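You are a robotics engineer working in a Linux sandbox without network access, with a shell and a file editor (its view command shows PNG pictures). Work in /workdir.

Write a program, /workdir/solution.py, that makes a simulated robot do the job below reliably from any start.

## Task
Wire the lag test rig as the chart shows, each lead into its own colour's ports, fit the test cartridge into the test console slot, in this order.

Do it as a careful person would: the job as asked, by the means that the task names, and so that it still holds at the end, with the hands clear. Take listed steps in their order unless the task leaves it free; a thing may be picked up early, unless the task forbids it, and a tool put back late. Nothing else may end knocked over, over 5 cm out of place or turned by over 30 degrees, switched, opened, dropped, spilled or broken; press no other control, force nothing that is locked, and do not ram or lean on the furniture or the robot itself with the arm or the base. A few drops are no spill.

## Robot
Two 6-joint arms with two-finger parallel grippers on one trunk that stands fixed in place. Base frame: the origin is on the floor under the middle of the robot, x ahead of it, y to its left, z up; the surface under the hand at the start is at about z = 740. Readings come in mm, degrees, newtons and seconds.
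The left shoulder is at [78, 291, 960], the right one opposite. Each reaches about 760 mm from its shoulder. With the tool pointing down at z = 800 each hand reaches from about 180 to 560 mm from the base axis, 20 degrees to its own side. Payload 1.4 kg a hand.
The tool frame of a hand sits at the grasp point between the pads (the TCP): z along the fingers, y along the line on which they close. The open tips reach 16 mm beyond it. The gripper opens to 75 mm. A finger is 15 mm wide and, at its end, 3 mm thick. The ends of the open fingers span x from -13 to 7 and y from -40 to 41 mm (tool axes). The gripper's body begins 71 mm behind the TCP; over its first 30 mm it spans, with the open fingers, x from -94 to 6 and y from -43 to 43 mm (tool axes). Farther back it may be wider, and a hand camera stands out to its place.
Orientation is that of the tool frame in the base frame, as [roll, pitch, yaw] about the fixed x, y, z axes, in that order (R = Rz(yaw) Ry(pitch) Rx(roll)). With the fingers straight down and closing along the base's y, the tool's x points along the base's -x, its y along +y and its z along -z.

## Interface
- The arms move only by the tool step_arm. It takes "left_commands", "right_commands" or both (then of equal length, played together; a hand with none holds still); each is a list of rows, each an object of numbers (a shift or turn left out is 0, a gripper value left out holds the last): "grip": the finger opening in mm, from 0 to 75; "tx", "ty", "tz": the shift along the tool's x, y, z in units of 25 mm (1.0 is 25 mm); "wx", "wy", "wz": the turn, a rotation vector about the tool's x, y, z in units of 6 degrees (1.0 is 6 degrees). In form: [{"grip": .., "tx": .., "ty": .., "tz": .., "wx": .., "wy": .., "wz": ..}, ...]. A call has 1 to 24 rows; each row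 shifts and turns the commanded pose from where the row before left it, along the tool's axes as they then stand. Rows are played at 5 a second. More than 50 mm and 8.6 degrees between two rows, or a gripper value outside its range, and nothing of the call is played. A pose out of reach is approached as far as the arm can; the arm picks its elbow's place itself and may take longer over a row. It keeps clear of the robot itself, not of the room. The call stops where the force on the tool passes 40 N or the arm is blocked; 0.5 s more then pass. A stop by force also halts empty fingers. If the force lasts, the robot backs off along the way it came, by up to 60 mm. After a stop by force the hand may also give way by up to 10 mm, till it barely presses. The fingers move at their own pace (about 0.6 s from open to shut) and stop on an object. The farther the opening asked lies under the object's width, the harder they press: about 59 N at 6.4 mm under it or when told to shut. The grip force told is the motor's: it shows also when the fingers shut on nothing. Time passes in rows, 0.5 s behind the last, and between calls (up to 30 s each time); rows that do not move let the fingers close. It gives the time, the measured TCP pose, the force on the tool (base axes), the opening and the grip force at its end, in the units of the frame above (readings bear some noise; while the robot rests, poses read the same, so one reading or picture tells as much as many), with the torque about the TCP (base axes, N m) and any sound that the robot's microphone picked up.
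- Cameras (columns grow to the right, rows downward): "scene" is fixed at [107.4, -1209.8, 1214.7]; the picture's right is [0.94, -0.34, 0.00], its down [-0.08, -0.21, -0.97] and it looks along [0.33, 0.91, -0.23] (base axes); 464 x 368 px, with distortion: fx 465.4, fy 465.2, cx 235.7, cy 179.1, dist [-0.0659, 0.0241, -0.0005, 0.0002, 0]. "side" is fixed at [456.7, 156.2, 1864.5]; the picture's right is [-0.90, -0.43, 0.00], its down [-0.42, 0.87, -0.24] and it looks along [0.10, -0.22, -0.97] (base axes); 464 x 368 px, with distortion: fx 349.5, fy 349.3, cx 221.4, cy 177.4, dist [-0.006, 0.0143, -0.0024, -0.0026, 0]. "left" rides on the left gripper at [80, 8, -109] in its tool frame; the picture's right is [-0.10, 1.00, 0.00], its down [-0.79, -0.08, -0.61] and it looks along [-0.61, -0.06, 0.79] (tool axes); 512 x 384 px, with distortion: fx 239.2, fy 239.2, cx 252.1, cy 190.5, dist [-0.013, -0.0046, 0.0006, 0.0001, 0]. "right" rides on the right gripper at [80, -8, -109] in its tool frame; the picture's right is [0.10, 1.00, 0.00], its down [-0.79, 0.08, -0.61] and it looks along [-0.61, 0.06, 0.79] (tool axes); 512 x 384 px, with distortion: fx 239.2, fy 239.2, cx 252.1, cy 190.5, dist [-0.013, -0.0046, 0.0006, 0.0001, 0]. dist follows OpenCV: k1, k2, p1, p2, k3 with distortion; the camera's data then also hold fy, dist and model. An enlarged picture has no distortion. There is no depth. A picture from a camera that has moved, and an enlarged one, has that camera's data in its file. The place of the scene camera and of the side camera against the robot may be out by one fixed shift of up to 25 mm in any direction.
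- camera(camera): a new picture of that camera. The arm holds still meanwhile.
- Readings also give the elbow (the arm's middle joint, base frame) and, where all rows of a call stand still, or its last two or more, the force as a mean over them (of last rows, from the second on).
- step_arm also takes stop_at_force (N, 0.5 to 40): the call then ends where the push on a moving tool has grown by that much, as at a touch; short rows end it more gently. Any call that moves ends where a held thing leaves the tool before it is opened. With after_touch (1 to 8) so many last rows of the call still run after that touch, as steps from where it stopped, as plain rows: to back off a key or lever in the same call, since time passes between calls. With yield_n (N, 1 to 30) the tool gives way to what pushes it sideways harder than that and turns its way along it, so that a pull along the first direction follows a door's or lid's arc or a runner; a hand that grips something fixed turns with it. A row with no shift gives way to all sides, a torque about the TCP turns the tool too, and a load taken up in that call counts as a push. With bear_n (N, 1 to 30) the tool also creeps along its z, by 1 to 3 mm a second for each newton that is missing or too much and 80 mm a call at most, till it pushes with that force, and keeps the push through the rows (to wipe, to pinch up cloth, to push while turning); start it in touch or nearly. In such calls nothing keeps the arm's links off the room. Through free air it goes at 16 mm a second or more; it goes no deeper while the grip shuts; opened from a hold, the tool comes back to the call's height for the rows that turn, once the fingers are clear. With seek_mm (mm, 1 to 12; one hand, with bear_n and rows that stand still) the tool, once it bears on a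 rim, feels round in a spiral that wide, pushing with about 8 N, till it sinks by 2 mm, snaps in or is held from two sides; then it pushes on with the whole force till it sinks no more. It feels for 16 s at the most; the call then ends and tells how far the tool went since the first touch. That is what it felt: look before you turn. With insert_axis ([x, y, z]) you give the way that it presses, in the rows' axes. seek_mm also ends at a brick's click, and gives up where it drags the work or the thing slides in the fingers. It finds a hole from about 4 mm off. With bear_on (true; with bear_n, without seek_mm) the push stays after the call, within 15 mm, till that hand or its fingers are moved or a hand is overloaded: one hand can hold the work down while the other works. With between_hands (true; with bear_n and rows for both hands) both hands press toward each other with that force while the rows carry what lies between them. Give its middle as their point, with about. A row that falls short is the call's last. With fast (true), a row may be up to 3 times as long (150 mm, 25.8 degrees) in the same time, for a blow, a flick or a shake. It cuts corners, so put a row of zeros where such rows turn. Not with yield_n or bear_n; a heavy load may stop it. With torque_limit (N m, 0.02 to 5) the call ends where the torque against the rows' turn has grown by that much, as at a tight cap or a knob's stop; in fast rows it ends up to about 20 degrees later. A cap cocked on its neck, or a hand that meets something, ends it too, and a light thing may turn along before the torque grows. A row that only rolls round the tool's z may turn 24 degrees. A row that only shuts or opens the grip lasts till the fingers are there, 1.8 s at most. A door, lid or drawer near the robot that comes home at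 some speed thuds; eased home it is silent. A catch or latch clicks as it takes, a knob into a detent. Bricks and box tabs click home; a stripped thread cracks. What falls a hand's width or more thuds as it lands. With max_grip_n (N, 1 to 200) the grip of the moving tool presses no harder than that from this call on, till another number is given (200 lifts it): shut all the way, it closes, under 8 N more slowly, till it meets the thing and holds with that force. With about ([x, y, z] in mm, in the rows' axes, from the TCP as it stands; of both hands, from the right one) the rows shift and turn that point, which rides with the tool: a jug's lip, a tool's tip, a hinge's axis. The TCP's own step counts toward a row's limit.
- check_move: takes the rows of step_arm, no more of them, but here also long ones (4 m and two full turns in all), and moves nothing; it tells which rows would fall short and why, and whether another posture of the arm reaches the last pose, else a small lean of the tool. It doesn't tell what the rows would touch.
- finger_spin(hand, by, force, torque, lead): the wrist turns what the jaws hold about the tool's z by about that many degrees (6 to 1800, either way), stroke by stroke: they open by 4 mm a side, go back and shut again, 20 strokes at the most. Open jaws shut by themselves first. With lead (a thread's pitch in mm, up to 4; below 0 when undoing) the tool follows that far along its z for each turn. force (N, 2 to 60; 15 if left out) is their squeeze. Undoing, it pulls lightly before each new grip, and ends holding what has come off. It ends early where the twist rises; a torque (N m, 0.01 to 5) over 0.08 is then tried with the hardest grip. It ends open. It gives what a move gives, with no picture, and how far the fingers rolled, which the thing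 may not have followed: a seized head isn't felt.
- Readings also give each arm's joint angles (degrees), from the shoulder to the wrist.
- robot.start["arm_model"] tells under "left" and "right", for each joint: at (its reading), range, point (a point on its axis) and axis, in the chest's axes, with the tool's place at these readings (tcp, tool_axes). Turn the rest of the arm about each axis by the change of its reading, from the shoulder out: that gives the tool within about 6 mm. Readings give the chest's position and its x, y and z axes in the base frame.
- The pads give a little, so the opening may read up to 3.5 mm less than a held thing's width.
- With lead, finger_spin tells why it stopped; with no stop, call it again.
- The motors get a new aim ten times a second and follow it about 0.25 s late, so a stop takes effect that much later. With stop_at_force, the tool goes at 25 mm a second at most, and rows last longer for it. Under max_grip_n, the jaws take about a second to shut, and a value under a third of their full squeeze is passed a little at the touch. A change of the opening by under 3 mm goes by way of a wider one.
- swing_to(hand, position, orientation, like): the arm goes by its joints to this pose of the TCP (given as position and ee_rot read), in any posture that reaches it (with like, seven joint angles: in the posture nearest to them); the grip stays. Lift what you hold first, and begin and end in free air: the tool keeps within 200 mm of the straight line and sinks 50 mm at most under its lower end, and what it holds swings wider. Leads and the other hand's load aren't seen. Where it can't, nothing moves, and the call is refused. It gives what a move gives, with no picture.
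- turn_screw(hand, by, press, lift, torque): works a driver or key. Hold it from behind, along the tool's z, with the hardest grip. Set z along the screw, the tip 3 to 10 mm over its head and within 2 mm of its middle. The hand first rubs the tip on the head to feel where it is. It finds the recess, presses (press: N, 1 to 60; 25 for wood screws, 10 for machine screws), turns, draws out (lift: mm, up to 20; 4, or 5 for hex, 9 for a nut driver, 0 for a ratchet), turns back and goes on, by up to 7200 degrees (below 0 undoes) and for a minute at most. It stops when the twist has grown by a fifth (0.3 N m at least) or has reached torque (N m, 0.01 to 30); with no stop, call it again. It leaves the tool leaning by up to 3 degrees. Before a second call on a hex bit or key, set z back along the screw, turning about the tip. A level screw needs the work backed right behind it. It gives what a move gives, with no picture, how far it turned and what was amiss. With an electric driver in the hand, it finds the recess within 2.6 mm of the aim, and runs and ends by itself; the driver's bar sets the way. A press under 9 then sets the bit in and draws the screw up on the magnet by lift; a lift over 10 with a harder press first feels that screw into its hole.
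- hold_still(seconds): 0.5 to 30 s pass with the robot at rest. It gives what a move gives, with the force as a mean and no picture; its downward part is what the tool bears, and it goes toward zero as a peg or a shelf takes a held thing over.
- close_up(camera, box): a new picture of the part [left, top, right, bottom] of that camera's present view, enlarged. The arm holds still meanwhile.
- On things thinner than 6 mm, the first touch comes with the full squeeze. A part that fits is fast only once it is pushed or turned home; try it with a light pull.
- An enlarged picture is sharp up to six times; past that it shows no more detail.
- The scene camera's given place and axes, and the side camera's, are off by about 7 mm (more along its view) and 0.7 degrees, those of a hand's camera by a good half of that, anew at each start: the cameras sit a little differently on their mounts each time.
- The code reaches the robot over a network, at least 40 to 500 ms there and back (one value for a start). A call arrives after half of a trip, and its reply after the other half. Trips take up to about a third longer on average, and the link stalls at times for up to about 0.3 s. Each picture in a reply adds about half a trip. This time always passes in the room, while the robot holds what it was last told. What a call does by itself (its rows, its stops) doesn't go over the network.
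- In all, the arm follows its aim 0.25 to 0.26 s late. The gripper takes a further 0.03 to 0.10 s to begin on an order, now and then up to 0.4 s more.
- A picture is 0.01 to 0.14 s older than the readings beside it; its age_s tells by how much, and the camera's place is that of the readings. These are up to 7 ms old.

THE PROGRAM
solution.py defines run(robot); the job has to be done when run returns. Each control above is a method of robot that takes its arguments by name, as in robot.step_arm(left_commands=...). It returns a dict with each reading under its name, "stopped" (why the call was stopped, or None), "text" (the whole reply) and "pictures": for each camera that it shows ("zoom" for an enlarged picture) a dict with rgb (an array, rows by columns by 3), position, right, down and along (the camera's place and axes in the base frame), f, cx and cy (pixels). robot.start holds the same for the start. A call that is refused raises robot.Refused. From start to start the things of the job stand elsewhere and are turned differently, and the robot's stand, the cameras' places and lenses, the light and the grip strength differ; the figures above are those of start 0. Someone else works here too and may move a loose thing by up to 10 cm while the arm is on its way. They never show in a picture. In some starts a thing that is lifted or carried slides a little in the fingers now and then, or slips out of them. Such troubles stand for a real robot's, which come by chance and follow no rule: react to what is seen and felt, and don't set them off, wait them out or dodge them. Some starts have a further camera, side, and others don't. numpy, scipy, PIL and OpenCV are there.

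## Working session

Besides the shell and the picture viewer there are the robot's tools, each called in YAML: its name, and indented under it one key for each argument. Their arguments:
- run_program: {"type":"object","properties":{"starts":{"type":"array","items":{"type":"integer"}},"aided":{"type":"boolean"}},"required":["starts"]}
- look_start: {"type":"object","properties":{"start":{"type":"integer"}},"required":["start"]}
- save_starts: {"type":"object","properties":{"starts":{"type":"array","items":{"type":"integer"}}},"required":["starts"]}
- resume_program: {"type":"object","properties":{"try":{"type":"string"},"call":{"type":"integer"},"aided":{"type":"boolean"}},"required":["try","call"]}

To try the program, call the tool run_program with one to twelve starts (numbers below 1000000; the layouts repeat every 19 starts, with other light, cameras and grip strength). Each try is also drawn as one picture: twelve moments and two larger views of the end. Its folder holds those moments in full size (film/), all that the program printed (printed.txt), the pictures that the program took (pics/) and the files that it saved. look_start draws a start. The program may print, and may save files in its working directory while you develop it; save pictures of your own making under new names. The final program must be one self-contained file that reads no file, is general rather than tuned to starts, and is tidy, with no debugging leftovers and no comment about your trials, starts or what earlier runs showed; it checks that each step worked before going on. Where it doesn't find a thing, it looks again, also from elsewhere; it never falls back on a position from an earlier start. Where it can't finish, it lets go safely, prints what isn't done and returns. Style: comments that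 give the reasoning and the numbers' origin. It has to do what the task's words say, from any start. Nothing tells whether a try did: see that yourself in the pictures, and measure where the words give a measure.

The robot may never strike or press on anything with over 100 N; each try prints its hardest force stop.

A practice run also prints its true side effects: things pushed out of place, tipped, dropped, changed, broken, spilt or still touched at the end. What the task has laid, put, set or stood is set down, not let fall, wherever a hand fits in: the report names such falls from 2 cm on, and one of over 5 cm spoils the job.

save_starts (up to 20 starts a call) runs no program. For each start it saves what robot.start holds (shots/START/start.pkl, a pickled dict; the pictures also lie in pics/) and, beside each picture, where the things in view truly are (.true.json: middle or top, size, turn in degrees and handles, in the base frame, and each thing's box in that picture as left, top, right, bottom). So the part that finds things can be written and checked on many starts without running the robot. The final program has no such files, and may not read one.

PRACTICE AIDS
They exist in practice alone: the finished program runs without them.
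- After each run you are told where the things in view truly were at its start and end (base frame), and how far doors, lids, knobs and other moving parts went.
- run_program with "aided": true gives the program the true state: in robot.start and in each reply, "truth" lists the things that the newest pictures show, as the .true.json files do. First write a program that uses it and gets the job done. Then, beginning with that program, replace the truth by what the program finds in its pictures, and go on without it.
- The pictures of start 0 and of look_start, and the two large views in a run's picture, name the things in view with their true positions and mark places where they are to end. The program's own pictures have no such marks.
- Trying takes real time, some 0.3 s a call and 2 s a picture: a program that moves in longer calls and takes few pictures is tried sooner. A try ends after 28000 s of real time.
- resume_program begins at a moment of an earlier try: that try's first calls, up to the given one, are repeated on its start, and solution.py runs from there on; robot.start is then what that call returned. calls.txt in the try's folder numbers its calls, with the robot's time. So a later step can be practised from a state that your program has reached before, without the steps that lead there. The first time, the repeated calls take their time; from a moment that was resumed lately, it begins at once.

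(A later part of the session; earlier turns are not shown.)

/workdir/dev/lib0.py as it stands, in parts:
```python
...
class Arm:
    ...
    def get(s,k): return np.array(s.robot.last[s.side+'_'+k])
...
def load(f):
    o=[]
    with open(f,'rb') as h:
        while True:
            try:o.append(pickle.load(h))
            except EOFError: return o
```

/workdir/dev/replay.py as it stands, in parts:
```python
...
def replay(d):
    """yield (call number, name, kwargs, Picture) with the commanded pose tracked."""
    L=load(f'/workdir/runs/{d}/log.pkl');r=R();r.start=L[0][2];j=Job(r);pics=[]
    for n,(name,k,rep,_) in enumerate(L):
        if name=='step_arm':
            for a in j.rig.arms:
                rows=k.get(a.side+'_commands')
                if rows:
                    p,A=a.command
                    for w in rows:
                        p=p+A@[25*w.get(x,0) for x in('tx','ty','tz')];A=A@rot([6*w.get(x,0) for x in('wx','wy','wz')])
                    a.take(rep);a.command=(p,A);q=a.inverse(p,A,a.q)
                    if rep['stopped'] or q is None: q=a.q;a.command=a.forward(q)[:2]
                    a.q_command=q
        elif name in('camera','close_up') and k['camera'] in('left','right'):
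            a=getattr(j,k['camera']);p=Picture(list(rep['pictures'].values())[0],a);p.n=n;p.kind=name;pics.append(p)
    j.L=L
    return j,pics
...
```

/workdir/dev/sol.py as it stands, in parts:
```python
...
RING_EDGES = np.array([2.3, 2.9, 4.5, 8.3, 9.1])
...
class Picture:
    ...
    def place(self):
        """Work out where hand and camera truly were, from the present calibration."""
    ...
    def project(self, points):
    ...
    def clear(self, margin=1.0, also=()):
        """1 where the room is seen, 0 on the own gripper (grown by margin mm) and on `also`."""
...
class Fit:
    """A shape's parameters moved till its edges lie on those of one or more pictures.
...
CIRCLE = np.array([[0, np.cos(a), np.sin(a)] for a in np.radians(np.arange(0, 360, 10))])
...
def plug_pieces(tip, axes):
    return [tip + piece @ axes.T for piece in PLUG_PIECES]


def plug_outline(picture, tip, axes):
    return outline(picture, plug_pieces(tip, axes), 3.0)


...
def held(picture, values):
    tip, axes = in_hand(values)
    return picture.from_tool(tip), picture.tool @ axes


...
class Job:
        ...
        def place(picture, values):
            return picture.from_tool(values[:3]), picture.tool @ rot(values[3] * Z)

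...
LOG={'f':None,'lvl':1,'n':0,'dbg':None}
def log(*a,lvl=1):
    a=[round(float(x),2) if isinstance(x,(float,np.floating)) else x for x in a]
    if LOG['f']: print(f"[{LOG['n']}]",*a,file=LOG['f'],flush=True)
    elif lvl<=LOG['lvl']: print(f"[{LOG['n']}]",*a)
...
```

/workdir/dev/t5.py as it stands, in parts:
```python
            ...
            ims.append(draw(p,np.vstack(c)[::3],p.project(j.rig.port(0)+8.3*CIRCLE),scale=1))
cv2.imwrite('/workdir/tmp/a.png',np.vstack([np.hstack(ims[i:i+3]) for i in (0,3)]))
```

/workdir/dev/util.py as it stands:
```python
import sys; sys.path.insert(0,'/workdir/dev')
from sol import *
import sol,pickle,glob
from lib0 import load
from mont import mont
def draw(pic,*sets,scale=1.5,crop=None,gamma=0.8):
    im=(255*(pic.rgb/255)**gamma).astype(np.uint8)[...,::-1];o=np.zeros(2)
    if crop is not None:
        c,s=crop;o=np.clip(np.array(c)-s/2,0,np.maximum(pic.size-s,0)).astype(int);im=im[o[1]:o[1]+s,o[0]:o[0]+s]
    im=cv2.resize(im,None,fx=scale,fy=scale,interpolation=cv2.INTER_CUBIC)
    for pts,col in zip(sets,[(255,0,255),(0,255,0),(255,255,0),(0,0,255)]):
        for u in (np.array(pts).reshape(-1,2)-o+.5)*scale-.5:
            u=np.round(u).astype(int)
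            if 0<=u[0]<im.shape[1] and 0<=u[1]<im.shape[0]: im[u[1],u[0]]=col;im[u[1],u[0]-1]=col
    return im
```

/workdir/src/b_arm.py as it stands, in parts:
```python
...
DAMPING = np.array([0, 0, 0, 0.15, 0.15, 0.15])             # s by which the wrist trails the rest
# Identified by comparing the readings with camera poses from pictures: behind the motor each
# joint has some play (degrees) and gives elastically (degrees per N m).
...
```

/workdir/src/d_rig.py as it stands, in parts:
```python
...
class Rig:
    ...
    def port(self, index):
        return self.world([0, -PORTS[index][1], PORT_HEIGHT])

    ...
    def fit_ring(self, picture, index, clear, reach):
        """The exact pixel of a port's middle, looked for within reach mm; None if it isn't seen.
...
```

run_program:
  starts: [0,3]
  aided: true

```text
start 0: the program ran to its end; ended at 214 s after 171 calls; force stops 0; side effects: none; picture: runs/011_start0/film.png
truly, at the start (base frame, mm): yellow lead middle [377.0, 153.0, 743.0]; yellow plug middle [491.0, 167.0, 746.0], turned -95.0 degrees; yellow plug middle [487.0, 121.0, 746.0], turned -95.0 degrees; white lead middle [371.0, 224.0, 743.0]; white plug middle [483.0, 251.0, 746.0], turned -88.0 degrees; white plug middle [484.0, 205.0, 746.0], turned -88.0 degrees; green lead middle [341.0, -64.0, 743.0]; green plug middle [452.0, -37.0, 746.0], turned -88.0 degrees; green plug middle [453.0, -83.0, 746.0], turned -88.0 degrees; blue lead middle [329.0, 40.0, 743.0]; blue plug middle [443.0, 50.0, 746.0], turned -96.0 degrees; blue plug middle [437.0, 5.0, 746.0], turned -96.0 degrees; red lead middle [289.0, -178.0, 743.0]; red plug middle [397.0, -139.0, 746.0], turned -82.0 degrees; red plug middle [403.0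, -185.0, 746.0], turned -82.0 degrees; black lead middle [360.0, -364.0, 743.0]
truly, at the end (base frame, mm): yellow lead middle [417.0, 239.0, 750.0]; yellow plug middle [544.0, 288.0, 769.0], turned -90.0 degrees; yellow plug middle [488.0, 123.0, 746.0], turned -129.0 degrees; white lead middle [371.0, 224.0, 743.0]; white plug middle [483.0, 251.0, 746.0], turned -88.0 degrees; white plug middle [484.0, 205.0, 746.0], turned -88.0 degrees; green lead middle [341.0, -64.0, 743.0]; green plug middle [452.0, -37.0, 746.0], turned -88.0 degrees; green plug middle [453.0, -83.0, 746.0], turned -88.0 degrees; blue lead middle [399.0, 47.0, 743.0]; blue plug middle [520.0, 41.0, 746.0], turned -103.0 degrees; blue plug middle [485.0, -28.0, 746.0], turned -112.0 degrees; red lead middle [289.0, -178.0, 743.0]; red plug middle [397.0, -139.0, 746.0], turned -82.0 degrees; red plug middle [403.0, -185.0, 746.0], turned -82.0 degrees; black lead middle [360.0, -364.0, 743.0]

start 3: the program ran to its end; ended at 173 s after 164 calls; force stops 0; side effects: none; picture: runs/011_start3/film.png
truly, at the start (base frame, mm): yellow lead middle [322.0, 145.0, 743.0]; yellow plug middle [418.0, 207.0, 746.0], turned -69.0 degrees; yellow plug middle [435.0, 164.0, 746.0], turned -69.0 degrees; white lead middle [349.0, 359.0, 743.0]; white plug middle [455.0, 316.0, 746.0], turned -124.0 degrees; white plug middle [429.0, 278.0, 746.0], turned -124.0 degrees; green lead middle [350.0, -4.0, 744.0]; green plug middle [461.0, 12.0, 746.0], turned -89.0 degrees; green plug middle [463.0, -32.0, 746.0], turned -94.0 degrees; blue lead middle [398.0, 37.0, 743.0]; blue plug middle [496.0, 97.0, 746.0], turned -70.0 degrees; blue plug middle [511.0, 52.0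, 746.0], turned -71.0 degrees; red lead middle [391.0, -86.0, 743.0]; red plug middle [503.0, -64.0, 746.0], turned -91.0 degrees; red plug middle [502.0, -110.0, 746.0], turned -91.0 degrees; black lead middle [386.0, -292.0, 743.0]
truly, at the end (base frame, mm): yellow lead middle [398.0, 292.0, 745.0]; yellow plug middle [531.0, 334.0, 746.0], turned -89.0 degrees; yellow plug middle [445.0, 160.0, 746.0], turned -142.0 degrees; white lead middle [349.0, 359.0, 743.0]; white plug middle [455.0, 316.0, 746.0], turned -123.0 degrees; white plug middle [429.0, 278.0, 746.0], turned -124.0 degrees; green lead middle [350.0, -2.0, 744.0]; green plug middle [461.0, 14.0, 746.0], turned -96.0 degrees; green plug middle [463.0, -31.0, 746.0], turned -94.0 degrees; blue lead middle [408.0, 52.0, 743.0]; blue plug middle [519.0, 91.0, 746.0], turned -84.0 degrees; blue plug middle [515.0, 52.0, 746.0], turned -65.0 degrees; red lead middle [391.0, -86.0, 743.0]; red plug middle [503.0, -64.0, 746.0], turned -91.0 degrees; red plug middle [502.0, -110.0, 746.0], turned -91.0 degrees; black lead middle [386.0, -292.0, 743.0]
```

```bash
cd /workdir && for k in 0; do grep "^\[" runs/011_start$k/log.txt | grep -v "rough\|survey" | awk -F'[][]' '$2>17' | sed 's/  */ /g' | cut -c1-200; done
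```

```text
[19] lying [-5.58 5.77 0.26 0.95 -0.48] 0.93
[20] settle [ 2.52 1.22 -0.21] [-0.08 -0.33 0.46]
[21] nudge [ 0. 0. 0. -0.47 0.62 0. ] [ 0.08 -0.1 0.08 -0.52 0.81 -0. ]
[21] settle [-0.24 -0.94 -0.5 ] [-0.67 0.42 -0.03]
[22] nudge [0. 0. 0. 0. 0. 1.17] [ 0.08 -0.01 -0.01 -0. 0.01 1.5 ]
[22] settle [-0.05 0.95 -0.52] [ 0.08 0.38 -1.29]
[23] nudge [ 0. 0. 0. 0. 0. -1.23] [ 0. 0.01 0.01 0.01 -0. -1.4 ]
[23] settle [-0.17 -0.76 -0.49] [-0.61 0.4 -0.07]
[24] down pt [ -75.55 -120.43 5.8 ] rv [ 0.19 -0.1 -4.1 ] gap 19.5 F [-0.6 0.1 5. ] 0.0 lead [-0.39 1.34 0.54 -0.57 -0.53 0.02] []
[24] aim [ -75.46 -119.54 5.8 ]
[25] between [ 0.36 -0.08 -0.42 0.09 -0.22] 0.9
[26] closed pt [ -75.2 -121. 5.65] rv [ 0.02 -0.14 -4.28] gap 9.9 F [-2.5 -0.2 4.6] 59.0 lead [-0.36 1.29 0.58 -0.46 -0.34 0.12] []
[27] lifted pt [ -75.3 -120.46 40.23] rv [-0.11 -0.05 -4.15] gap 9.9 F [ 0.7 -1.4 -3.6] 59.1 lead [-0.27 -1.26 -0.98 0.46 0.33 0.27] []
[28] ring 2 [0.52 0.44] 0.16
[28] ring 3 [-0.1 -2.93] 0.52
[28] held [0.24 0.1 0.47 0.16 0.06] [0.68 0.05 0.4 0.07 0.36] 0.96 0.92 rings [2] tip [ -44.39 -123.2 12.53] wob [-0.25 -0.32 -0.18]
[31] ring 0 [0.96 0.31] 0.11
[31] held [0.5 0.05 0.29 0.25 0.11] [0.63 0.05 0.37 0.08 0.32] 0.91 0.75 rings [0] tip [-5.68 -0.52 -3.15] wob [-0.21 -0.58 -0.22]
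[31] miss [0.07 0.73 0.11]
[31] settle [0.07 0.73 0.11] [ 0.07 0.25 -0.26]
[32] settle [ 0.21 1.48 -0.18] [-0.56 0.27 0.9 ]
[33] nudge [ 0. -0. -0. 0. 0.52 1.01] [-0.03 -0.02 -0.01 -0. 0.51 1. ]
[33] settle [ 0.18 -0.03 -0.18] [-0.6 0.28 -0.15]
[34] ring 0 [-0.08 0.23] 0.17
[34] held [0.43 0.05 0.33 0.24 0.09] [0.66 0.05 0.38 0.09 0.33] 0.9 0.71 rings [0] tip [-5.33 1.31 -3.16] wob [-0.1 0.04 -0.11]
[34] miss [-0.05 -1.11 0.2 ]
[34] settle [-0.05 -1.11 0.2 ] [-0.66 0.26 -0.2 ]
[35] nudge [ 0. 0. 0. 0. -0.33 0. ] [-0.06 -0.12 0.1 0. -0.36 0.01]
[35] settle [ 0.2 -0.49 -0.33] [-0.33 0.28 -0.1 ]
[36] nudge [0. 0. 0. 0. 0. 0.98] [-0. -0. 0. 0. 0. 1.2]
[36] settle [ 0.21 0.29 -0.29] [ 0.24 0.28 -1.14]
[37] ring 0 [0.27 0.27] 0.13
[37] held [0.33 0.05 0.39 0.2 0.03] [0.65 0.05 0.38 0.09 0.34] 0.88 0.62 rings [0] tip [-5.76 0.05 -2.98] wob [-0.14 -0.21 -0.15]
[37] miss [ 0.15 0.16 -0.08]
[38] swing pt [ 0.63 0.93 28.22] rv [-0.27 -1.63 1.76] gap 9.9 F [1.1 0.2 0.1] 59.6 lead [ 0.1 0.06 0.02 -2.22 0.05 0. ] []
[39] ring 0 [1.53 0.27] 0.24
[39] held [0.26 0.07 0.44 0.27 0.14] [0.64 0.05 0.37 0.08 0.31] 0.92 0.84 rings [0] tip [-0.24 0.27 0.11] wob [-0.17 -1.2 -0.18]
[41] ring 0 [0.56 0.28] 0.12
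[41] held [0.5 0.05 0.29 0.26 0.24] [0.6 0.05 0.35 0.08 0.29] 0.97 0.96 rings [0] tip [-8.39 0.58 -3.67] wob [-0.16 -0.45 -0.17]
[41] miss [ 0.65 -0.3 -0.24]
[41] settle [ 0.65 -0.3 -0.24] [ 0.18 -0.02 -1.24]
[42] nudge [ 0. 0. 0. -0.64 0. 0. ] [-0.01 0.04 -0.1 -0.27 -0.05 0.1 ]
[42] settle [ 0.42 0.11 -0.32] [ 0.29 0.27 -1.29]
[43] nudge [ 0. 0. 0. -0.26 0. -0.85] [ 0.04 0. -0.01 -0.31 0.02 -0.81]
[43] settle [ 0.23 0.59 -0.48] [-0.11 0.59 -0.5 ]
[44] nudge [ 0. 0. 0. 0. 0. -1.38] [ 0. -0.02 -0. 0. -0. -1.6 ]
[44] settle [ 0.26 -0.14 -0.61] [-0.88 0.6 0.91]
[45] nudge [0. 0. 0. 0. 0. 0.82] [ 0.05 0.03 -0. -0.01 0.08 0.7 ]
[45] settle [ 0.22 0.54 -0.43] [-0.63 0.59 0.32]
[46] nudge [ 0. 0. 0. 0. 0. -0.82] [-0.02 -0. 0. 0. -0.09 -0.8 ]
[46] settle [ 0.21 0.07 -0.43] [-0.88 0.58 1. ]
[47] ring 0 [0.33 0.39] 0.17
[47] held [0.23 0.06 0.45 0.26 0.04] [0.71 0.05 0.41 0.09 0.4 ] 0.86 0.54 rings [0] tip [-5.92 1.2 -2.49] wob [-0.22 -0.27 -0.23]
[47] miss [ 0.35 -0.99 -0.58]
[47] settle [ 0.35 -0.99 -0.58] [-0.94 0.35 0.94]
[48] settle [ 0.45 1.57 -0.77] [ 0.11 0.39 -0.96]
[49] nudge [ 0. 0. 0.4 -0.74 0.39 -0.94] [-0.09 -0.02 0.46 -0.53 0.4 -0.9 ]
[49] settle [ 0.27 -2.24 0. ] [-0.63 0.47 -0.66]
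[50] nudge [ 0. -0. 0. -0.31 -0.67 0. ] [-0.02 0.02 -0.06 -0.28 -0.89 -0. ]
[50] settle [ 0.08 1.28 -0.06] [ 0.19 0.78 -0.17]
[51] nudge [ 0. 0. -0. 0. 0.36 -0.23] [ 0.06 -0.01 0.06 -0.03 0.38 -0.09]
[51] settle [ 0.11 1.14 -0.02] [-0.22 0.77 -0.16]
[52] nudge [0. 0. 0. 0. 0.34 0. ] [ 0.07 -0. 0. 0. 0.41 -0. ]
[52] settle [ 0.11 0.41 -0.05] [-0.59 0.77 -0.26]
[53] ring 0 [-1.28 0.17] 0.18
[53] held [ 0.14 0.07 0.51 0.27 -0.07] [0.64 0.05 0.37 0.09 0.32] 0.85 0.58 rings [0] tip [-5.07 1.57 -3.14] wob [-0.09 1.08 -0.1 ]
[53] miss [-0.09 -1.37 0.2 ]
[53] settle [-0.09 -1.37 0.2 ] [-0.58 0.67 -0.27]
[54] nudge [ 0. 0. 0. 0. -0.41 0. ] [ 0.04 -0.08 0.09 -0.01 -0.36 0.05]
[54] settle [ 0.1 0.17 -0.1 ] [-0.25 0.66 -0.11]
[55] ring 0 [-1.82 0.04] 0.14
[55] held [ 0.15 0.07 0.49 0.27 -0.05] [0.63 0.05 0.37 0.09 0.31] 0.91 0.71 rings [0] tip [-4.91 0.23 -3.21] wob [-0.01 1.56 -0.02]
[55] miss [-0.15 -0.03 0.33]
[56] swing pt [-0.39 -1.16 26.89] rv [ 0.2 -1.77 0.62] gap 9.9 F [-1.1 -0.3 -0.2] 59.1 lead [ 0.04 0.06 -0.01 -2.44 0.09 -0.01] []
[57] ring 0 [-0.72 0.15] 0.22
[57] held [0.45 0.05 0.34 0.27 0.18] [0.61 0.05 0.36 0.08 0.3 ] 0.88 0.76 rings [0] tip [-0.18 -0.08 -1.23] wob [-0.08 0.62 -0.09]
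[59] ring 0 [-0.25 0.2 ] 0.13
[59] held [0.47 0.04 0.3 0.25 0.24] [0.6 0.05 0.35 0.09 0.3 ] 0.91 0.68 rings [0] tip [-4.86 0.04 -3.48] wob [-0.11 0.22 -0.13]
[59] miss [-0.26 0.15 0.59]
[59] settle [-0.26 0.15 0.59] [-0.37 0.88 -0.16]
[60] nudge [ 0. 0. 0. 0. 0. -0.24] [-0.02 -0.04 0.03 -0.05 -0.09 -0.05]
[60] settle [-0.18 0.38 0.37] [-0.28 0.92 -0.11]
[61] nudge [ 0. 0. 0. 0. 0. -0.7] [-0.01 -0.01 0.02 0.02 0. -0.8 ]
[61] settle [-0.15 0.18 0.39] [-0.7 0.88 0.63]
[62] ring 0 [0.71 0. ] 0.13
[62] held [0.59 0.03 0.25 0.25 0.21] [0.61 0.05 0.36 0.09 0.3 ] 0.93 0.75 rings [0] tip [-4.68 0.3 -3.61] wob [-0.01 -0.62 -0. ]
[62] miss [-0.35 -0.11 0.75]
[62] settle [-0.35 -0.11 0.75] [-0.77 0.81 0.55]
[63] nudge [ 0. 0. -0.42 0.83 0. 0.64] [ 0.01 -0.1 -0.32 0.86 0.04 0.66]
[63] settle [ 0.24 0.65 -0.34] [-0.49 0.38 0.02]
[64] nudge [0. 0. 0. 0. 0.19 0. ] [ 0.03 0.01 0. -0. 0.33 -0.01]
[64] settle [ 0.22 -0.07 -0.29] [-0.8 0.38 -0.09]
[65] ring 0 [-0.03 0.23] 0.17
[65] held [0.68 0.02 0.19 0.22 0.31] [0.61 0.05 0.36 0.08 0.29] 0.92 0.68 rings [0] tip [-5.66 1.15 -3.14] wob [-0.13 0.03 -0.15]
[65] miss [ 0.06 -0.94 0.08]
[65] settle [ 0.06 -0.94 0.08] [-0.79 0.45 -0.04]
[66] nudge [ 0. -0. -0. 0. -0.26 0.29] [-0.02 -0.05 0.07 -0.05 -0.3 0.24]
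[66] settle [ 0.14 -0.3 -0.1 ] [-0.4 0.49 -0.16]
[67] ring 0 [0.36 0.18] 0.14
[67] held [0.69 0.01 0.19 0.21 0.29] [0.61 0.05 0.35 0.09 0.29] 0.92 0.75 rings [0] tip [-5.66 0.29 -3.18] wob [-0.11 -0.32 -0.12]
[67] miss [ 0.05 -0.08 0.13]
[68] swing pt [ 0.91 -1.37 27.88] rv [ 0.37 -1.71 0.52] gap 9.9 F [-0.6 0.5 0.8] 58.5 lead [-0.05 0.07 -0.07 -2. 0.01 -0.06] []
[69] ring 0 [-0.89 0.31] 0.25
[69] held [0.43 0.05 0.35 0.29 0.17] [0.64 0.05 0.37 0.08 0.31] 0.92 0.88 rings [0] tip [0.47 0.03 0.18] wob [-0.18 0.8 -0.2 ]
[71] F0 pt [-3.88 0.16 25.16] rv [ 0.42 -0.15 0.66] gap 9.9 F [-7.9 -0.6 1.4] 59.1 lead [-0.01 1.1 -0.89 0.79 -0.06 -0.1 ] []
[72] F0 pt [-0.95 0.27 27.24] rv [ 0.39 -0.23 0.69] gap 9.9 F [-8. -0.2 2.2] 58.8 lead [-0.02 1.21 -0.59 0.29 -0.02 -0.1 ] []
[73] F0 pt [ 0.79 0.08 27.42] rv [0.41 0.02 0.67] gap 9.9 F [-8.8 -0.1 1.3] 58.8 lead [-0.05 1.01 -0.56 0.13 -0.04 -0.09] []
[74] F0 pt [ 0.89 0.16 27.68] rv [0.42 0.33 0.68] gap 9.9 F [-9.2 -0.7 1.3] 58.7 lead [-0.05 1.26 -0.99 0.23 -0.04 -0.09] []
[75] F3 pt [ 2.96 1.51 28.4 ] rv [0.49 0.12 0.85] gap 9.9 F [-10.6 -0.2 1.2] 59.5 lead [-0.01 0.84 -1.92 -3.19 -0.01 -0.11] []
[76] F3 pt [ 3.81 0.64 28.45] rv [0.47 0.06 0.75] gap 9.9 F [-10.2 -0.6 1. ] 58.4 lead [-0.1 0.88 -2.15 -3.28 0.08 -0.11] []
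[77] F6 pt [ 4.87 -0.02 28.57] rv [ 0.47 -0.16 0.68] gap 9.9 F [-8.9 -0.4 1.2] 59.2 lead [-0.17 0.53 -3.12 -7.08 0.17 -0.12] []
[78] F9 pt [ 8.04 0.26 28.24] rv [ 0.53 -0.84 0.73] gap 9.9 F [-12.7 0. 0.3] 58.8 lead [ -0.16 -0.08 -3.96 -10.58 0.21 -0.15] []
[79] F9 pt [ 8.75 0.17 28.29] rv [ 0.51 -0.97 0.72] gap 9.9 F [-13.7 0.1 1.5] 58.2 lead [ -0.16 0.1 -3.98 -11.35 0.3 -0.14] []
[80] F12 pt [ 9.69 -0.02 28.19] rv [ 0.49 -1.15 0.71] gap 9.9 F [-17.4 -0.2 1.5] 59.0 lead [ -0.2 -0.32 -4.79 -15.29 0.42 -0.16] []
[81] ring 0 [-0.03 0.06] 0.32
[81] held [-0.3 0.09 0.75 0.21 -0.45] [0.71 0.05 0.41 0.09 0.36] 0.83 0.42 rings [0] tip [8.7 0.54 0.59] wob [-0.03 0.03 -0.04]
[82] relaxed pt [ 9.45 -1. 28.35] rv [ 0.55 -1.12 0.59] gap 9.9 F [-2.7 0. 2.1] 59.1 lead [-0.15 0.06 -0.19 -0.54 0.03 -0.03] []
[83] ring 0 [-1.14 0.06] 0.32
[83] held [-0.5 0.1 0.86 0.19 -0.57] [0.76 0.06 0.44 0.09 0.41] 0.79 0.33 rings [0] tip [8.3 0.42 0.78] wob [-0.03 1.04 -0.04]
[89] lying [-4.98 5.02 0.57 0.2 -0.49] 0.93
[90] settle [ 1.52 1.19 -1.43] [ 0.14 0.13 -0.1 ]
[91] nudge [ 0. 0.77 -0. -0.76 0.59 0. ] [ 0.06 1.82 -0.01 -0.91 0.31 -0. ]
[91] settle [ 3.39 -1.34 2.61] [-0.62 -0.57 -0.13]
[92] nudge [ 0. -1.1 0. 0. 0. -1.2] [-0.04 -2.15 -0.04 0.09 -0.02 -1.59]
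[92] settle [-3.79 0.87 -2.52] [-0.16 1.3 1.15]
[93] settle [-0.35 0.97 -0.36] [ 0.12 0.43 -0.3 ]
[94] nudge [ 0. 0. 0. 0. 0. -1.1] [ 0.03 -0.03 -0.02 -0. -0.01 -1. ]
[94] settle [-0.22 0.63 -0.3 ] [-0.31 0.46 0.56]
[95] down pt [-124.61 -238.31 6.13] rv [ 0.1 -0.32 -6.06] gap 19.8 F [-0.1 -1.1 5.3] 0.1 lead [-0.4 1.49 0.65 -0.65 -0.53 0.52] []
[95] aim [-124.33 -237. 5.8 ]
[96] between [ 1. 1.54 -0.49 0.39 -0.24] 0.87
[97] closed pt [-124.47 -239.12 6.11] rv [-0.14 -0.3 -6.14] gap 9.9 F [-0.9 -1.2 4.5] 59.2 lead [-0.38 1.47 0.67 -0.53 -0.34 0.52] []
[98] lifted pt [-128.22 -236.13 36.1 ] rv [ 0.5 0.68 -6.12] gap 9.9 F [ 0.9 -1. -4.1] 59.1 lead [-0.36 -1.56 -0.77 0.29 0.28 0.55] []
[99] held [ 0.68 0.09 -0.32 -0.25 -0.43] [0.64 0.05 0.38 0.07 0.32] 0.94 1.0 rings [] tip [-96.68 13.02 6.97] wob [0. 0. 0.]
[102] ring 5 [0. 0.16] 0.12
[102] held [ 0.49 0.05 -0.27 -0.25 -0.36] [0.64 0.05 0.38 0.08 0.34] 0.96 0.96 rings [5] tip [-8.47 -3.72 -1.54] wob [-0.06 -0. -0.08]
[102] miss [ 4.55 7.03 -0.72]
[102] settle [ 4.55 7.03 -0.72] [-0.1 0. 0.43]
[103] settle [ 0.83 0.19 -2.45] [-1.72 1.45 -0.58]
[104] nudge [ 0. 0. 0.81 -0.95 0. -1.07] [ 0.05 -0.03 1. -0.99 -0.01 -1.3 ]
[104] settle [-0.18 -0.32 0.65] [-2.43 1.42 0.55]
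[105] nudge [ 0. -0. 0. -0.29 0. 1.21] [ 0.01 0.01 -0. -0.11 -0. 1.3 ]
[105] settle [-0.34 -0.32 0.79] [-1.73 1.53 -0.66]
[106] nudge [ 0. -0. 0. -0.2 0. 0.61] [ 0.07 -0.01 0. -0.2 0.01 0.4 ]
[106] settle [0.25 0.9 0.69] [-1.45 1.72 -0.85]
[107] nudge [ 0. 0. 0. 0. 0.27 -0.28] [ 0.08 -0. -0.03 0.08 0.11 -0.1 ]
[107] settle [0.58 1.31 0.54] [-1.56 1.72 -0.76]
[108] nudge [0. 0. 0. 0. 0.43 0. ] [-0.02 -0.06 0.07 -0.05 0.41 -0.01]
[108] settle [-0.59 -1.03 -0.09] [-1.88 1.96 -1.04]
[109] nudge [ 0. 0. 0. 0. -0.36 0. ] [-0.01 0.06 -0.04 -0.03 -0.33 0.01]
[109] settle [-0.18 0.07 0.53] [-1.63 1.81 -0.9 ]
[110] nudge [ 0. -0. 0. 0. 0. -0.21] [ 0.04 0.03 -0.08 0.1 0.02 -0.2 ]
[110] settle [0.24 0.73 0.49] [-1.76 1.77 -0.64]
[111] ring 5 [-0.22 -0.26] 0.21
[111] held [ 0.25 0.1 -0.15 -0.01 -0.48] [0.6 0.04 0.36 0.08 0.31] 0.96 0.96 rings [5] tip [-4.18 3.83 -2.7 ] wob [0.16 0.16 0.13]
[111] miss [-0.16 -0.23 0.13]
[112] swing pt [ -0.79 -250.81 26.95] rv [ 1.26 -2.89 1.71] gap 9.9 F [-1.7 0.1 0.9] 58.8 lead [ 0.03 -0.01 0.09 -2.75 0.01 -0.09] []
[113] ring 5 [ 0.64 -0.11] 0.29
[113] held [ 0.44 0.07 -0.29 -0.01 -0.29] [0.6 0.05 0.36 0.1 0.32] 0.91 0.79 rings [5] tip [-0.74 1.85 -1.2 ] wob [-0.09 -0.52 0.12]
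[115] ring 4 [ 1.59 -0.22] 0.07
[115] ring 5 [ 1.77 -0.04] 0.17
[115] held [ 0.33 0.09 -0.2 0.03 -0.36] [0.61 0.04 0.36 0.07 0.32] 0.97 0.96 rings [4, 5] tip [-4.12 4.55 -3.01] wob [-0.35 -1.42 0.24]
[115] miss [-0.51 -0.77 0.35]
[115] settle [-0.51 -0.77 0.35] [-1.95 1.62 -1.12]
[116] nudge [ 0. 0. 0. 0. -0.26 0. ] [-0.03 -0.06 0.05 -0.05 -0.42 0. ]
[116] settle [0.43 0.85 0.38] [-1.59 1.45 -0.9 ]
[117] nudge [ 0. 0. 0. 0. 0.27 -0.25] [ 0.02 0.04 -0.11 0.08 0.29 -0.1 ]
[117] settle [0.25 0.43 0.11] [-1.88 1.59 -0.9 ]
[118] nudge [ 0. 0. 0. 0. 0. -0.99] [-0.03 0. 0. -0. 0.01 -1.2 ]
[118] settle [-0.22 -0.45 0.05] [-2.49 1.56 0.12]
[119] settle [ 0.13 0.16 -0.02] [-1.72 1.6 -1.22]
[120] nudge [ 0. -0. 0. 0. 0. -0.53] [ 0.01 0. -0.01 -0.01 -0.01 -0.4 ]
[120] settle [ 0.28 0.42 -0.02] [-1.87 1.6 -0.9 ]
[121] nudge [ 0. -0. 0. 0. 0. -0.94] [ 0.01 0. 0.01 0.01 -0. -1. ]
[121] settle [ 0.23 0.25 -0.04] [-2.37 1.56 0. ]
[122] nudge [ 0. -0. 0. 0. 0. -0.2] [ 0.04 -0.01 -0. 0. 0.02 -0.1 ]
[122] settle [ 0.57 0.79 -0.11] [-2.43 1.57 0.14]
[123] nudge [0. 0. 0. 0. 0.34 1.04] [ 0.01 0.01 0. -0. 0.2 1.1 ]
[123] settle [ 0.24 0.27 -0.1 ] [-2.03 1.68 -0.92]
[124] ring 4 [ 0.41 -0.37] 0.08
[124] ring 5 [ 0.56 -0.16] 0.18
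[124] held [ 0.32 0.09 -0.2 0.07 -0.36] [0.62 0.04 0.37 0.07 0.32] 0.96 0.96 rings [4, 5] tip [-3.65 4.85 -2.6 ] wob [-0.04 -0.41 0.23]
[124] miss [-0.73 -1.23 0.05]
[124] settle [-0.73 -1.23 0.05] [-2.05 1.71 -0.98]
[125] nudge [ 0. 0. 0. 0. -0.43 0. ] [ 0.06 -0.04 -0.02 0.05 -0.31 0.04]
[125] settle [ 0.51 0.79 -0.11] [-1.81 1.6 -0.76]
[126] nudge [0. 0. 0. 0. 0.25 0. ] [ 0.01 -0.01 -0. 0. 0.3 0. ]
[126] settle [-0.14 -0.47 -0.39] [-2.03 1.74 -0.92]
[127] nudge [0. 0. 0. 0. 0. 1.17] [-0.07 0.03 -0.01 -0.02 -0.01 1.21]
[127] settle [-0.74 -1.27 -0.18] [-1.42 1.77 -2.11]
[128] nudge [ 0. 0. 0. 0. -0.55 -1.39] [ 0.08 -0.03 -0. 0.01 -0.69 -1.7 ]
[128] settle [1.33 2.33 0.13] [-1.72 1.41 -0.06]
[129] nudge [0. 0. 0. 0. 0.77 0. ] [-0. -0.01 -0. 0. 0.9 -0. ]
[129] settle [-0.43 -1.13 -0.73] [-2.41 1.86 -0.57]
[130] nudge [ 0. -0. 0. 0. -0.38 0.41] [-0.04 -0. -0. -0. -0.29 0.2 ]
[130] settle [-0.42 -0.94 -0.52] [-2.1 1.74 -0.68]
[131] nudge [ 0. 0. -0. 0. -0.33 0.2 ] [-0.09 0.02 -0.01 -0.02 -0.41 0.2 ]
[131] settle [-0.48 -0.72 -0.05] [-1.66 1.54 -0.83]
[132] nudge [ 0. 0. 0. 0. -0.26 0. ] [ 0.01 -0.02 0.02 0.02 -0.3 -0. ]
[132] settle [0.49 0.97 0.14] [-1.44 1.38 -0.61]
[133] ring 5 [0.69 0.07] 0.21
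[133] held [ 0.18 0.1 -0.09 0.05 -0.5 ] [0.62 0.05 0.37 0.09 0.3 ] 0.95 0.96 rings [5] tip [-4.61 2.54 -3. ] wob [-0.19 -0.58 0.02]
[133] miss [0.37 0.98 0.52]
[133] settle [0.37 0.98 0.52] [-1.49 1.27 -0.56]
[134] nudge [ 0. -0. 0. 0. 0.32 0. ] [ 0. -0.03 -0.02 0.05 0.08 0.06]
[134] settle [0.4 0.83 0.2 ] [-1.49 1.3 -0.65]
[135] nudge [0. 0. 0. 0. 0.27 0. ] [ 0.09 0.07 -0.1 0.01 0.41 -0. ]
[135] settle [0.5 1.04 0.12] [-1.83 1.53 -0.66]
[136] nudge [0. 0. 0. 0. 0.33 0. ] [-0. -0.06 0.09 -0.03 0.3 0. ]
[136] settle [-0.25 -0.56 -0.34] [-2.04 1.66 -0.86]
[137] nudge [ 0. 0. 0. 0. -0.21 0. ] [ 0.02 0.02 -0.06 0.03 -0.11 -0. ]
[137] settle [ 0.11 0.14 -0.23] [-1.97 1.62 -0.77]
[138] nudge [ 0. 0. 0. 0. 0. -0.2] [-0.01 -0.01 -0. -0. 0. -0. ]
[138] settle [-0.1 -0.24 -0.31] [-1.95 1.62 -0.84]
[139] nudge [0. 0. 0. 0.2 0. 0.74] [ 0.03 0. 0.01 0.2 -0.01 0.8 ]
[139] settle [ 0.49 0.6 -0.12] [-1.67 1.46 -1.43]
[140] settle [-0.14 -0.62 -0.28] [-2.53 1.42 -0. ]
[141] settle [ 0.13 -0.1 -0.26] [-1.71 1.48 -1.44]
[142] ring 4 [ 0.14 -0.17] 0.08
[142] ring 5 [0.23 0.02] 0.18
[142] held [ 0.28 0.1 -0.16 0.08 -0.39] [0.61 0.04 0.36 0.07 0.31] 0.97 1.0 rings [4, 5] tip [-4.23 4.72 -2.64] wob [-0.05 -0.16 0.08]
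[142] miss [-0.43 -0.91 -0.02]
[142] settle [-0.43 -0.91 -0.02] [-1.73 1.56 -1.5 ]
[143] nudge [ 0. 0. -0. 0. -0.36 -0.7 ] [-0.08 -0. -0.07 0.04 -0.49 -0.8 ]
[143] settle [-0.35 -0.66 0.07] [-1.68 1.33 -0.78]
[144] nudge [ 0. 0. 0. 0. -0.22 0. ] [ 0.04 0.01 0. -0. -0.21 0. ]
[144] settle [0.67 1.19 0.35] [-1.53 1.23 -0.56]
[145] nudge [0. 0. 0. 0. 0.41 0. ] [-0.04 -0.02 0.01 0.01 0.41 -0. ]
[145] settle [-0.47 -1.03 -0.17] [-1.85 1.43 -0.85]
[146] nudge [ 0. 0. 0. 0. -0.35 0. ] [ 0.04 0.01 -0. -0.01 -0.31 0. ]
[146] settle [0.54 0.87 0.16] [-1.61 1.29 -0.6 ]
[147] nudge [0. 0. 0. 0. 0.29 0. ] [-0.02 0.04 -0.05 0.07 0.31 0. ]
[147] settle [-0.32 -0.66 0.09] [-1.88 1.37 -0.81]
[148] nudge [ 0. 0. 0. 0. -0.22 0. ] [-0.02 0. 0.01 -0.09 -0.29 -0. ]
[148] settle [-0.01 0.12 0.36] [-1.61 1.29 -0.7 ]
[149] ring 5 [0.92 0.13] 0.19
[149] held [ 0.22 0.1 -0.11 0.08 -0.46] [0.61 0.04 0.37 0.07 0.3 ] 0.96 1.0 rings [5] tip [-4.6 3.49 -3.06] wob [-0.28 -0.79 0. ]
[149] miss [0.04 0.24 0.46]
[150] swing pt [ -0.59 -252.9 27.18] rv [ 0.84 -2.91 1.31] gap 9.9 F [-1.8 0. 2.2] 58.9 lead [-0.02 0.02 0. -2.18 0.06 -0.03] []
[151] ring 5 [ 0.15 -0. ] 0.26
[151] held [ 0.55 0.08 -0.33 0.18 -0.25] [0.64 0.05 0.38 0.09 0.34] 0.93 0.75 rings [5] tip [ 0.91 0.15 -0.58] wob [-0.03 -0.13 0.02]
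[153] ring 5 [0.51 0.15] 0.19
[153] held [ 0.29 0.09 -0.14 0.12 -0.45] [0.61 0.05 0.36 0.09 0.3 ] 0.92 0.88 rings [5] tip [-5.29 4.06 -3.43] wob [-0.2 -0.44 -0.05]
[153] miss [0.07 0.09 0.58]
[154] swing pt [ -0.52 -252.82 27.19] rv [ 0.86 -2.88 1.33] gap 9.9 F [-2.6 1.4 1.3] 59.3 lead [-0.01 0.01 0.03 -2.19 0.06 -0.03] []
[155] ring 5 [0.5 0.02] 0.26
[155] held [ 0.55 0.07 -0.32 0.17 -0.21] [0.63 0.05 0.37 0.09 0.33] 0.9 0.71 rings [5] tip [ 0.96 0.31 -0.59] wob [-0.13 -0.45 0.03]
[157] F0 pt [ -6.6 -249.58 21.62] rv [ 2.05 -1.1 1.33] gap 9.9 F [-9.9 4.7 1.3] 59.6 lead [-0.51 1.1 -0.77 0.56 -0.52 -0.72] []
[158] F3 pt [ -1.38 -250.37 24.72] rv [ 1.59 -1.54 1.54] gap 9.9 F [-12.8 5.4 1.8] 59.4 lead [-0.85 1.19 -1.18 -2.85 0.97 -0.73] []
[159] F3 pt [ -1.19 -250.22 24.74] rv [ 1.84 -1.1 1.56] gap 9.9 F [-15. 6.7 1.3] 59.3 lead [-1.11 1.09 -1.3 -3.83 0.96 -0.73] []
[160] F6 pt [ -0.95 -250.31 24.79] rv [ 2.19 -0.72 1.25] gap 9.9 F [-18.4 6.1 2.3] 58.8 lead [-1.66 0.77 -2. -7.2 2.41 -0.44] []
[161] F9 pt [ -0.93 -250.1 24.44] rv [ 2.46 -0.32 1.09] gap 9.9 F [-21.5 6.7 1.7] 59.5 lead [ -2.2 0.44 -2.75 -10.73 3.9 -0.56] []
[162] F12 pt [ -0.55 -250.18 24.21] rv [ 2.68 -0. 0.91] gap 9.9 F [-26.2 7.2 1.6] 59.0 lead [ -2.76 0.08 -3.38 -14.25 5.37 -0.58] []
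[163] ring 5 [-0.84 -0.62] 0.2
[163] held [ 0.6 0.11 -0.34 0.24 0.03] [0.65 0.05 0.38 0.08 0.37] 0.96 0.96 rings [5] tip [ 1.63 3.8 -3.35] wob [0.51 0.74 0.32]
[164] relaxed pt [ -0.84 -249.65 25.02] rv [2.78 0.08 0.64] gap 9.9 F [-4.8 1.1 -0.4] 58.9 lead [-0.19 0.26 -0.3 -0.55 0.34 0.15] []
[165] ring 5 [-0.22 0.1 ] 0.2
[165] held [ 0.62 0.11 -0.35 0.24 0.05] [0.67 0.05 0.4 0.08 0.4 ] 0.94 0.88 rings [5] tip [ 0.54 3.89 -3. ] wob [ 0. 0.2 -0.09]
[166] pull2 pt [ -7.05 -246.79 22.28] rv [3.29 1.6 0.52] gap 9.9 F [-1.6 0.9 1. ] 58.8 lead [ 0.14 0.3 0.32 0.85 -0.48 0.03] []
[167] pull4 pt [ -16.86 -245.31 18.61] rv [ 3.59 3.94 -0.08] gap 9.9 F [ 2.5 -0.8 0.4] 58.8 lead [ 0.42 0.57 0.64 1.21 -0.43 0.15] []
```

```bash
cd /workdir/dev && cat > show.py <<'E'
"""show.py RUN cols scale calls... : pictures of those calls (a-b ranges)"""
import sys,cv2,numpy as np
from lib0 import load
import pickle
d,cols,sc=sys.argv[1],int(sys.argv[2]),float(sys.argv[3]);want=set()
for a in sys.argv[4:]:
    a=list(map(int,a.split('-')));want|=set(range(a[0],a[-1]+1))
ims=[];f=open(f'/workdir/runs/{d}/log.pkl','rb')
for n in range(max(want)+1):
    try:e=pickle.load(f)
    except EOFError:break
    if n in want:
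        for p in e[2].get('pictures',{}).values():
            im=cv2.resize((255*(np.asarray(p['rgb'])[...,::-1]/255)**.75).astype(np.uint8),(int(512*sc),int(384*sc)),interpolation=cv2.INTER_AREA)
            cv2.putText(im,str(n),(3,14),0,.5,(0,255,255));ims.append(im)
ims+=[ims[0]*0]*(-len(ims)%cols)
cv2.imwrite('/workdir/tmp/a.png',np.vstack([np.hstack(ims[i:i+cols]) for i in range(0,len(ims),cols)]))
E
python3 show.py 011_start0 3 1 69 81-87 151; python3 - <<'E'
from lib0 import *
L=load('/workdir/runs/011_start0/log.pkl')
for n in range(78,87):
    r=L[n][2]
    if 'left_position' in r: print(n,r['left_position'],r['left_finger_gap'],[l for l in r['text'].split('\n') if not l.startswith(('t:','left','right','chest'))],set(r)-set(L[20][2]))
E
grep "^\[" ../runs/011_start3/log.txt | grep "swing\|\] F\|miss\|relax" | sed 's/  */ /g' | cut -c1-100 | head -32
```

```text
78 [533.9, 290.8, 776.9] 9.9 [] {'right_mean force', 'left_mean force'}
79 [534.6, 290.8, 776.7] 9.9 [] {'right_mean force', 'left_mean force'}
80 [536.1, 290.8, 777.1] 9.9 [] {'right_mean force', 'left_mean force'}
82 [533.0, 289.4, 775.8] 9.9 [] {'right_mean force', 'left_mean force'}
84 [533.1, 289.0, 775.8] 19.8 [] {'right_mean force', 'left_mean force'}
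86 [504.4, 288.9, 847.8] 19.8 [] set()
[29] miss [ 0.67 -0.74 -0.53]
[38] miss [ 0.52 -0.39 -0.48]
[47] miss [ 0.54 -1.95 -0.45]
[56] miss [ 0.55 -0.16 -0.67]
[65] miss [-0.09 0.15 0.24]
[66] swing pt [-0.49 -0.75 26.56] rv [-0.18 -2.39 -0.37] gap 9.8 F [-0.7 0.6 0.3] 55.3 lead [-0.03 0
[69] miss [0.1 0.16 0.17]
[70] swing pt [-0.49 -0.32 26.66] rv [-0.21 -2.41 -0.33] gap 9.8 F [-1.3 -0.8 1. ] 54.9 lead [ 0. -0
[73] miss [-0.06 0.21 0.11]
[74] swing pt [-0.66 -0.73 26.62] rv [-0.19 -2.42 -0.38] gap 9.8 F [-0.9 -0.1 1. ] 55.0 lead [-0.01 
[77] F0 pt [-2.74 -1.29 24.35] rv [-0.33 -1.35 -0.47] gap 9.8 F [-8.5 0.1 2.5] 54.8 lead [ 0.15 1.36
[78] F0 pt [-0.81 -0.76 23.53] rv [-0.32 -1.07 -0.43] gap 9.8 F [-8.8 -0.9 1.7] 55.0 lead [ 0.29 1.2
[79] F0 pt [-0.93 -0.97 21.68] rv [-0.37 -0.65 -0.45] gap 9.8 F [-8.4 -0.5 2. ] 55.3 lead [ 0.28 1.3
[80] F3 pt [-0.82 -0.95 21.54] rv [-0.38 -0.29 -0.44] gap 9.8 F [-11.9 0.5 2.1] 54.9 lead [ 0.35 1.2
[81] F6 pt [-0.28 -0.81 21.54] rv [-0.36 -0.18 -0.42] gap 9.8 F [-16.5 0.2 2.4] 55.7 lead [ 0.43 0.8
[82] F9 pt [-0.31 -1.25 21.49] rv [-0.33 0.01 -0.47] gap 9.8 F [-20. -0.3 1.2] 55.3 lead [ 0.45 0.49
[83] F12 pt [-0.16 -1.21 21.43] rv [-0.32 0.06 -0.46] gap 9.8 F [-23.2 0.9 2.7] 54.7 lead [ 0.57 0.0
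[85] relaxed pt [-0.68 -1.23 21.21] rv [-0.33 0.19 -0.42] gap 9.8 F [0.4 0. 0.5] 54.7 lead [ 0.07 -0
[103] miss [ 3.55 5. -2.12]
[112] miss [ 0.77 0.44 -0.19]
[116] miss [ 0.33 -0.18 -0.5 ]
[117] swing pt [ -0.75 -251.96 27.52] rv [ 0.59 -1.72 0.23] gap 9.8 F [-2.7 1.6 1.7] 55.2 lead [ 0.0
[120] miss [ 0.78 0.06 -0.24]
[122] miss [ 0.58 0.35 -0.56]
[131] miss [ 0.01 -0.06 -0.38]
[132] swing pt [ -0.17 -252.56 27.73] rv [ 0.58 -1.8 0.43] gap 9.8 F [-0.9 0. 0.2] 55.0 lead [-0.03 
[135] miss [ 0.64 0.45 -0.58]
[144] miss [ 0.35 -0.46 -0.91]
[146] miss [-0.24 -0.15 -0.08]
[147] swing pt [ -0.95 -250.32 26.59] rv [ 0.93 -1.68 0.67] gap 9.8 F [ 0.5 -0.9 0.5] 55.3 lead [ 0.
[150] F0 pt [ -1.26 -250.32 26.42] rv [ 1.22 -1.35 0.63] gap 9.8 F [-9.4 4.1 1.2] 54.9 lead [-0.42 1
[151] F0 pt [ -1.03 -250.26 24.86] rv [ 1.27 -1.08 0.55] gap 9.8 F [-10.3 4.4 0.5] 55.2 lead [-0.58 
```

View /workdir/tmp/a.png

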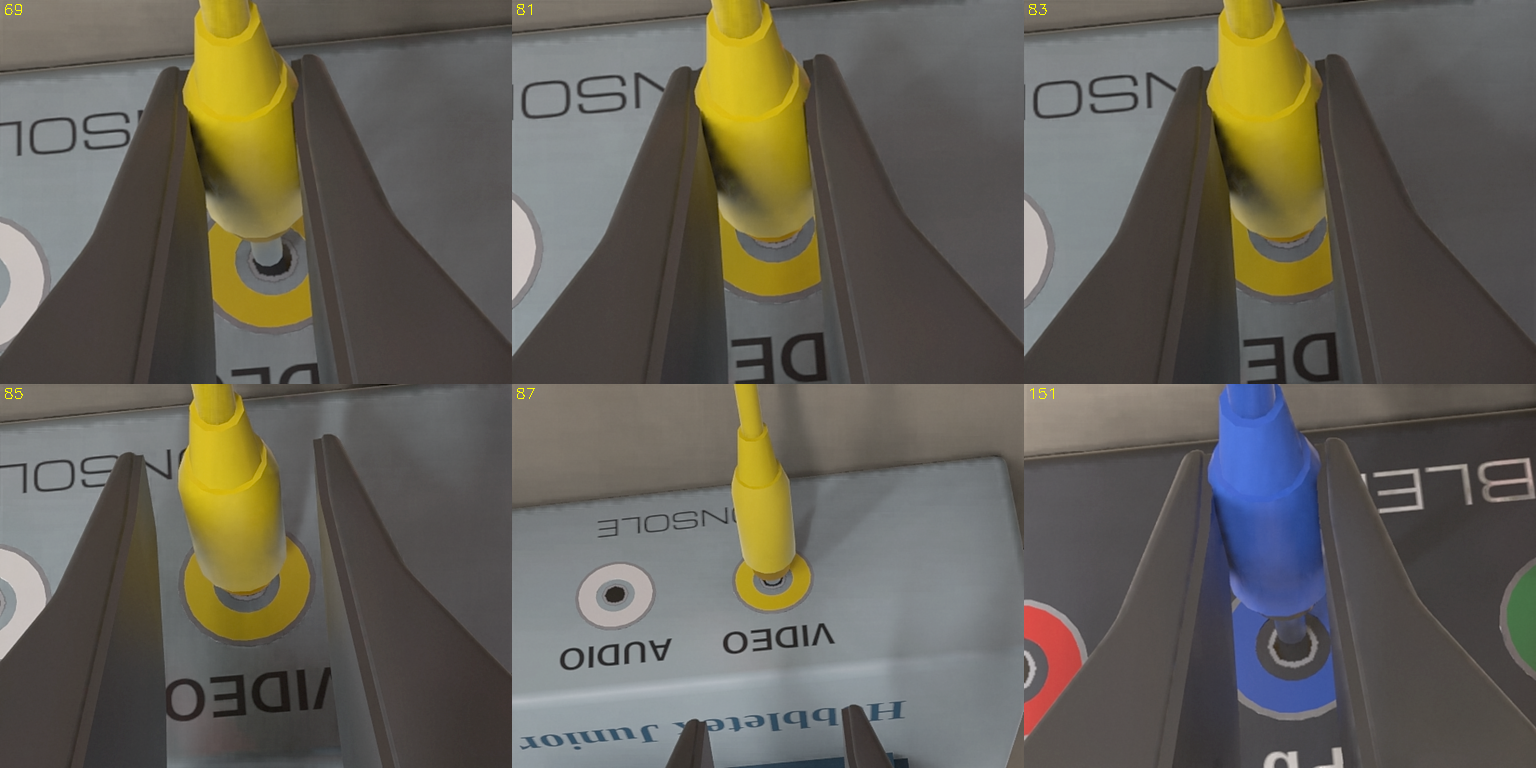

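```bash
cd /workdir/dev && cat > t5.py <<'E'
from replay import *
ims=[]
for d,ns in (('011_start0',(39,57,69,151)),('011_start3',(67,71,133,148))):
    j,pics=replay(d);sol.LOG['lvl']=0
    t=[l for l in open(f'/workdir/runs/{d}/log.txt') if ' errors' in l][0].replace('[',' ').replace(']',' ').split()[2:]
    t=np.array(t,float);j.left.errors=t[:15];j.rig.pose=t[15:]
    for p in pics:
        if p.n in ns:
            p.gap=11.6;p.place();i=0 if p.n<100 else 5
            F=Fit([(p,p.clear(.4))],held,plug_outline,np.zeros(5),[4,.7,3,2,8],2.5);tip,A=held(p,F.values)
            cl=p.clear(.3,plug_pieces(tip,A));px=j.rig.fit_ring(p,i,cl,3.0);o=px-p.project(j.rig.port(i))
            ims.append(draw(p,p.project(plug_outline(p,tip,A)[0]),np.vstack([p.project(j.rig.port(i)+r*CIRCLE)+o for r in RING_EDGES]),scale=3.8,crop=(px,100),gamma=.55))
cv2.imwrite('/workdir/tmp/a.png',np.vstack([np.hstack(ims[i:i+4]) for i in (0,4)]))
E
rm ../tmp/a.png; python3 t5.py
```

```text
(no output)
```

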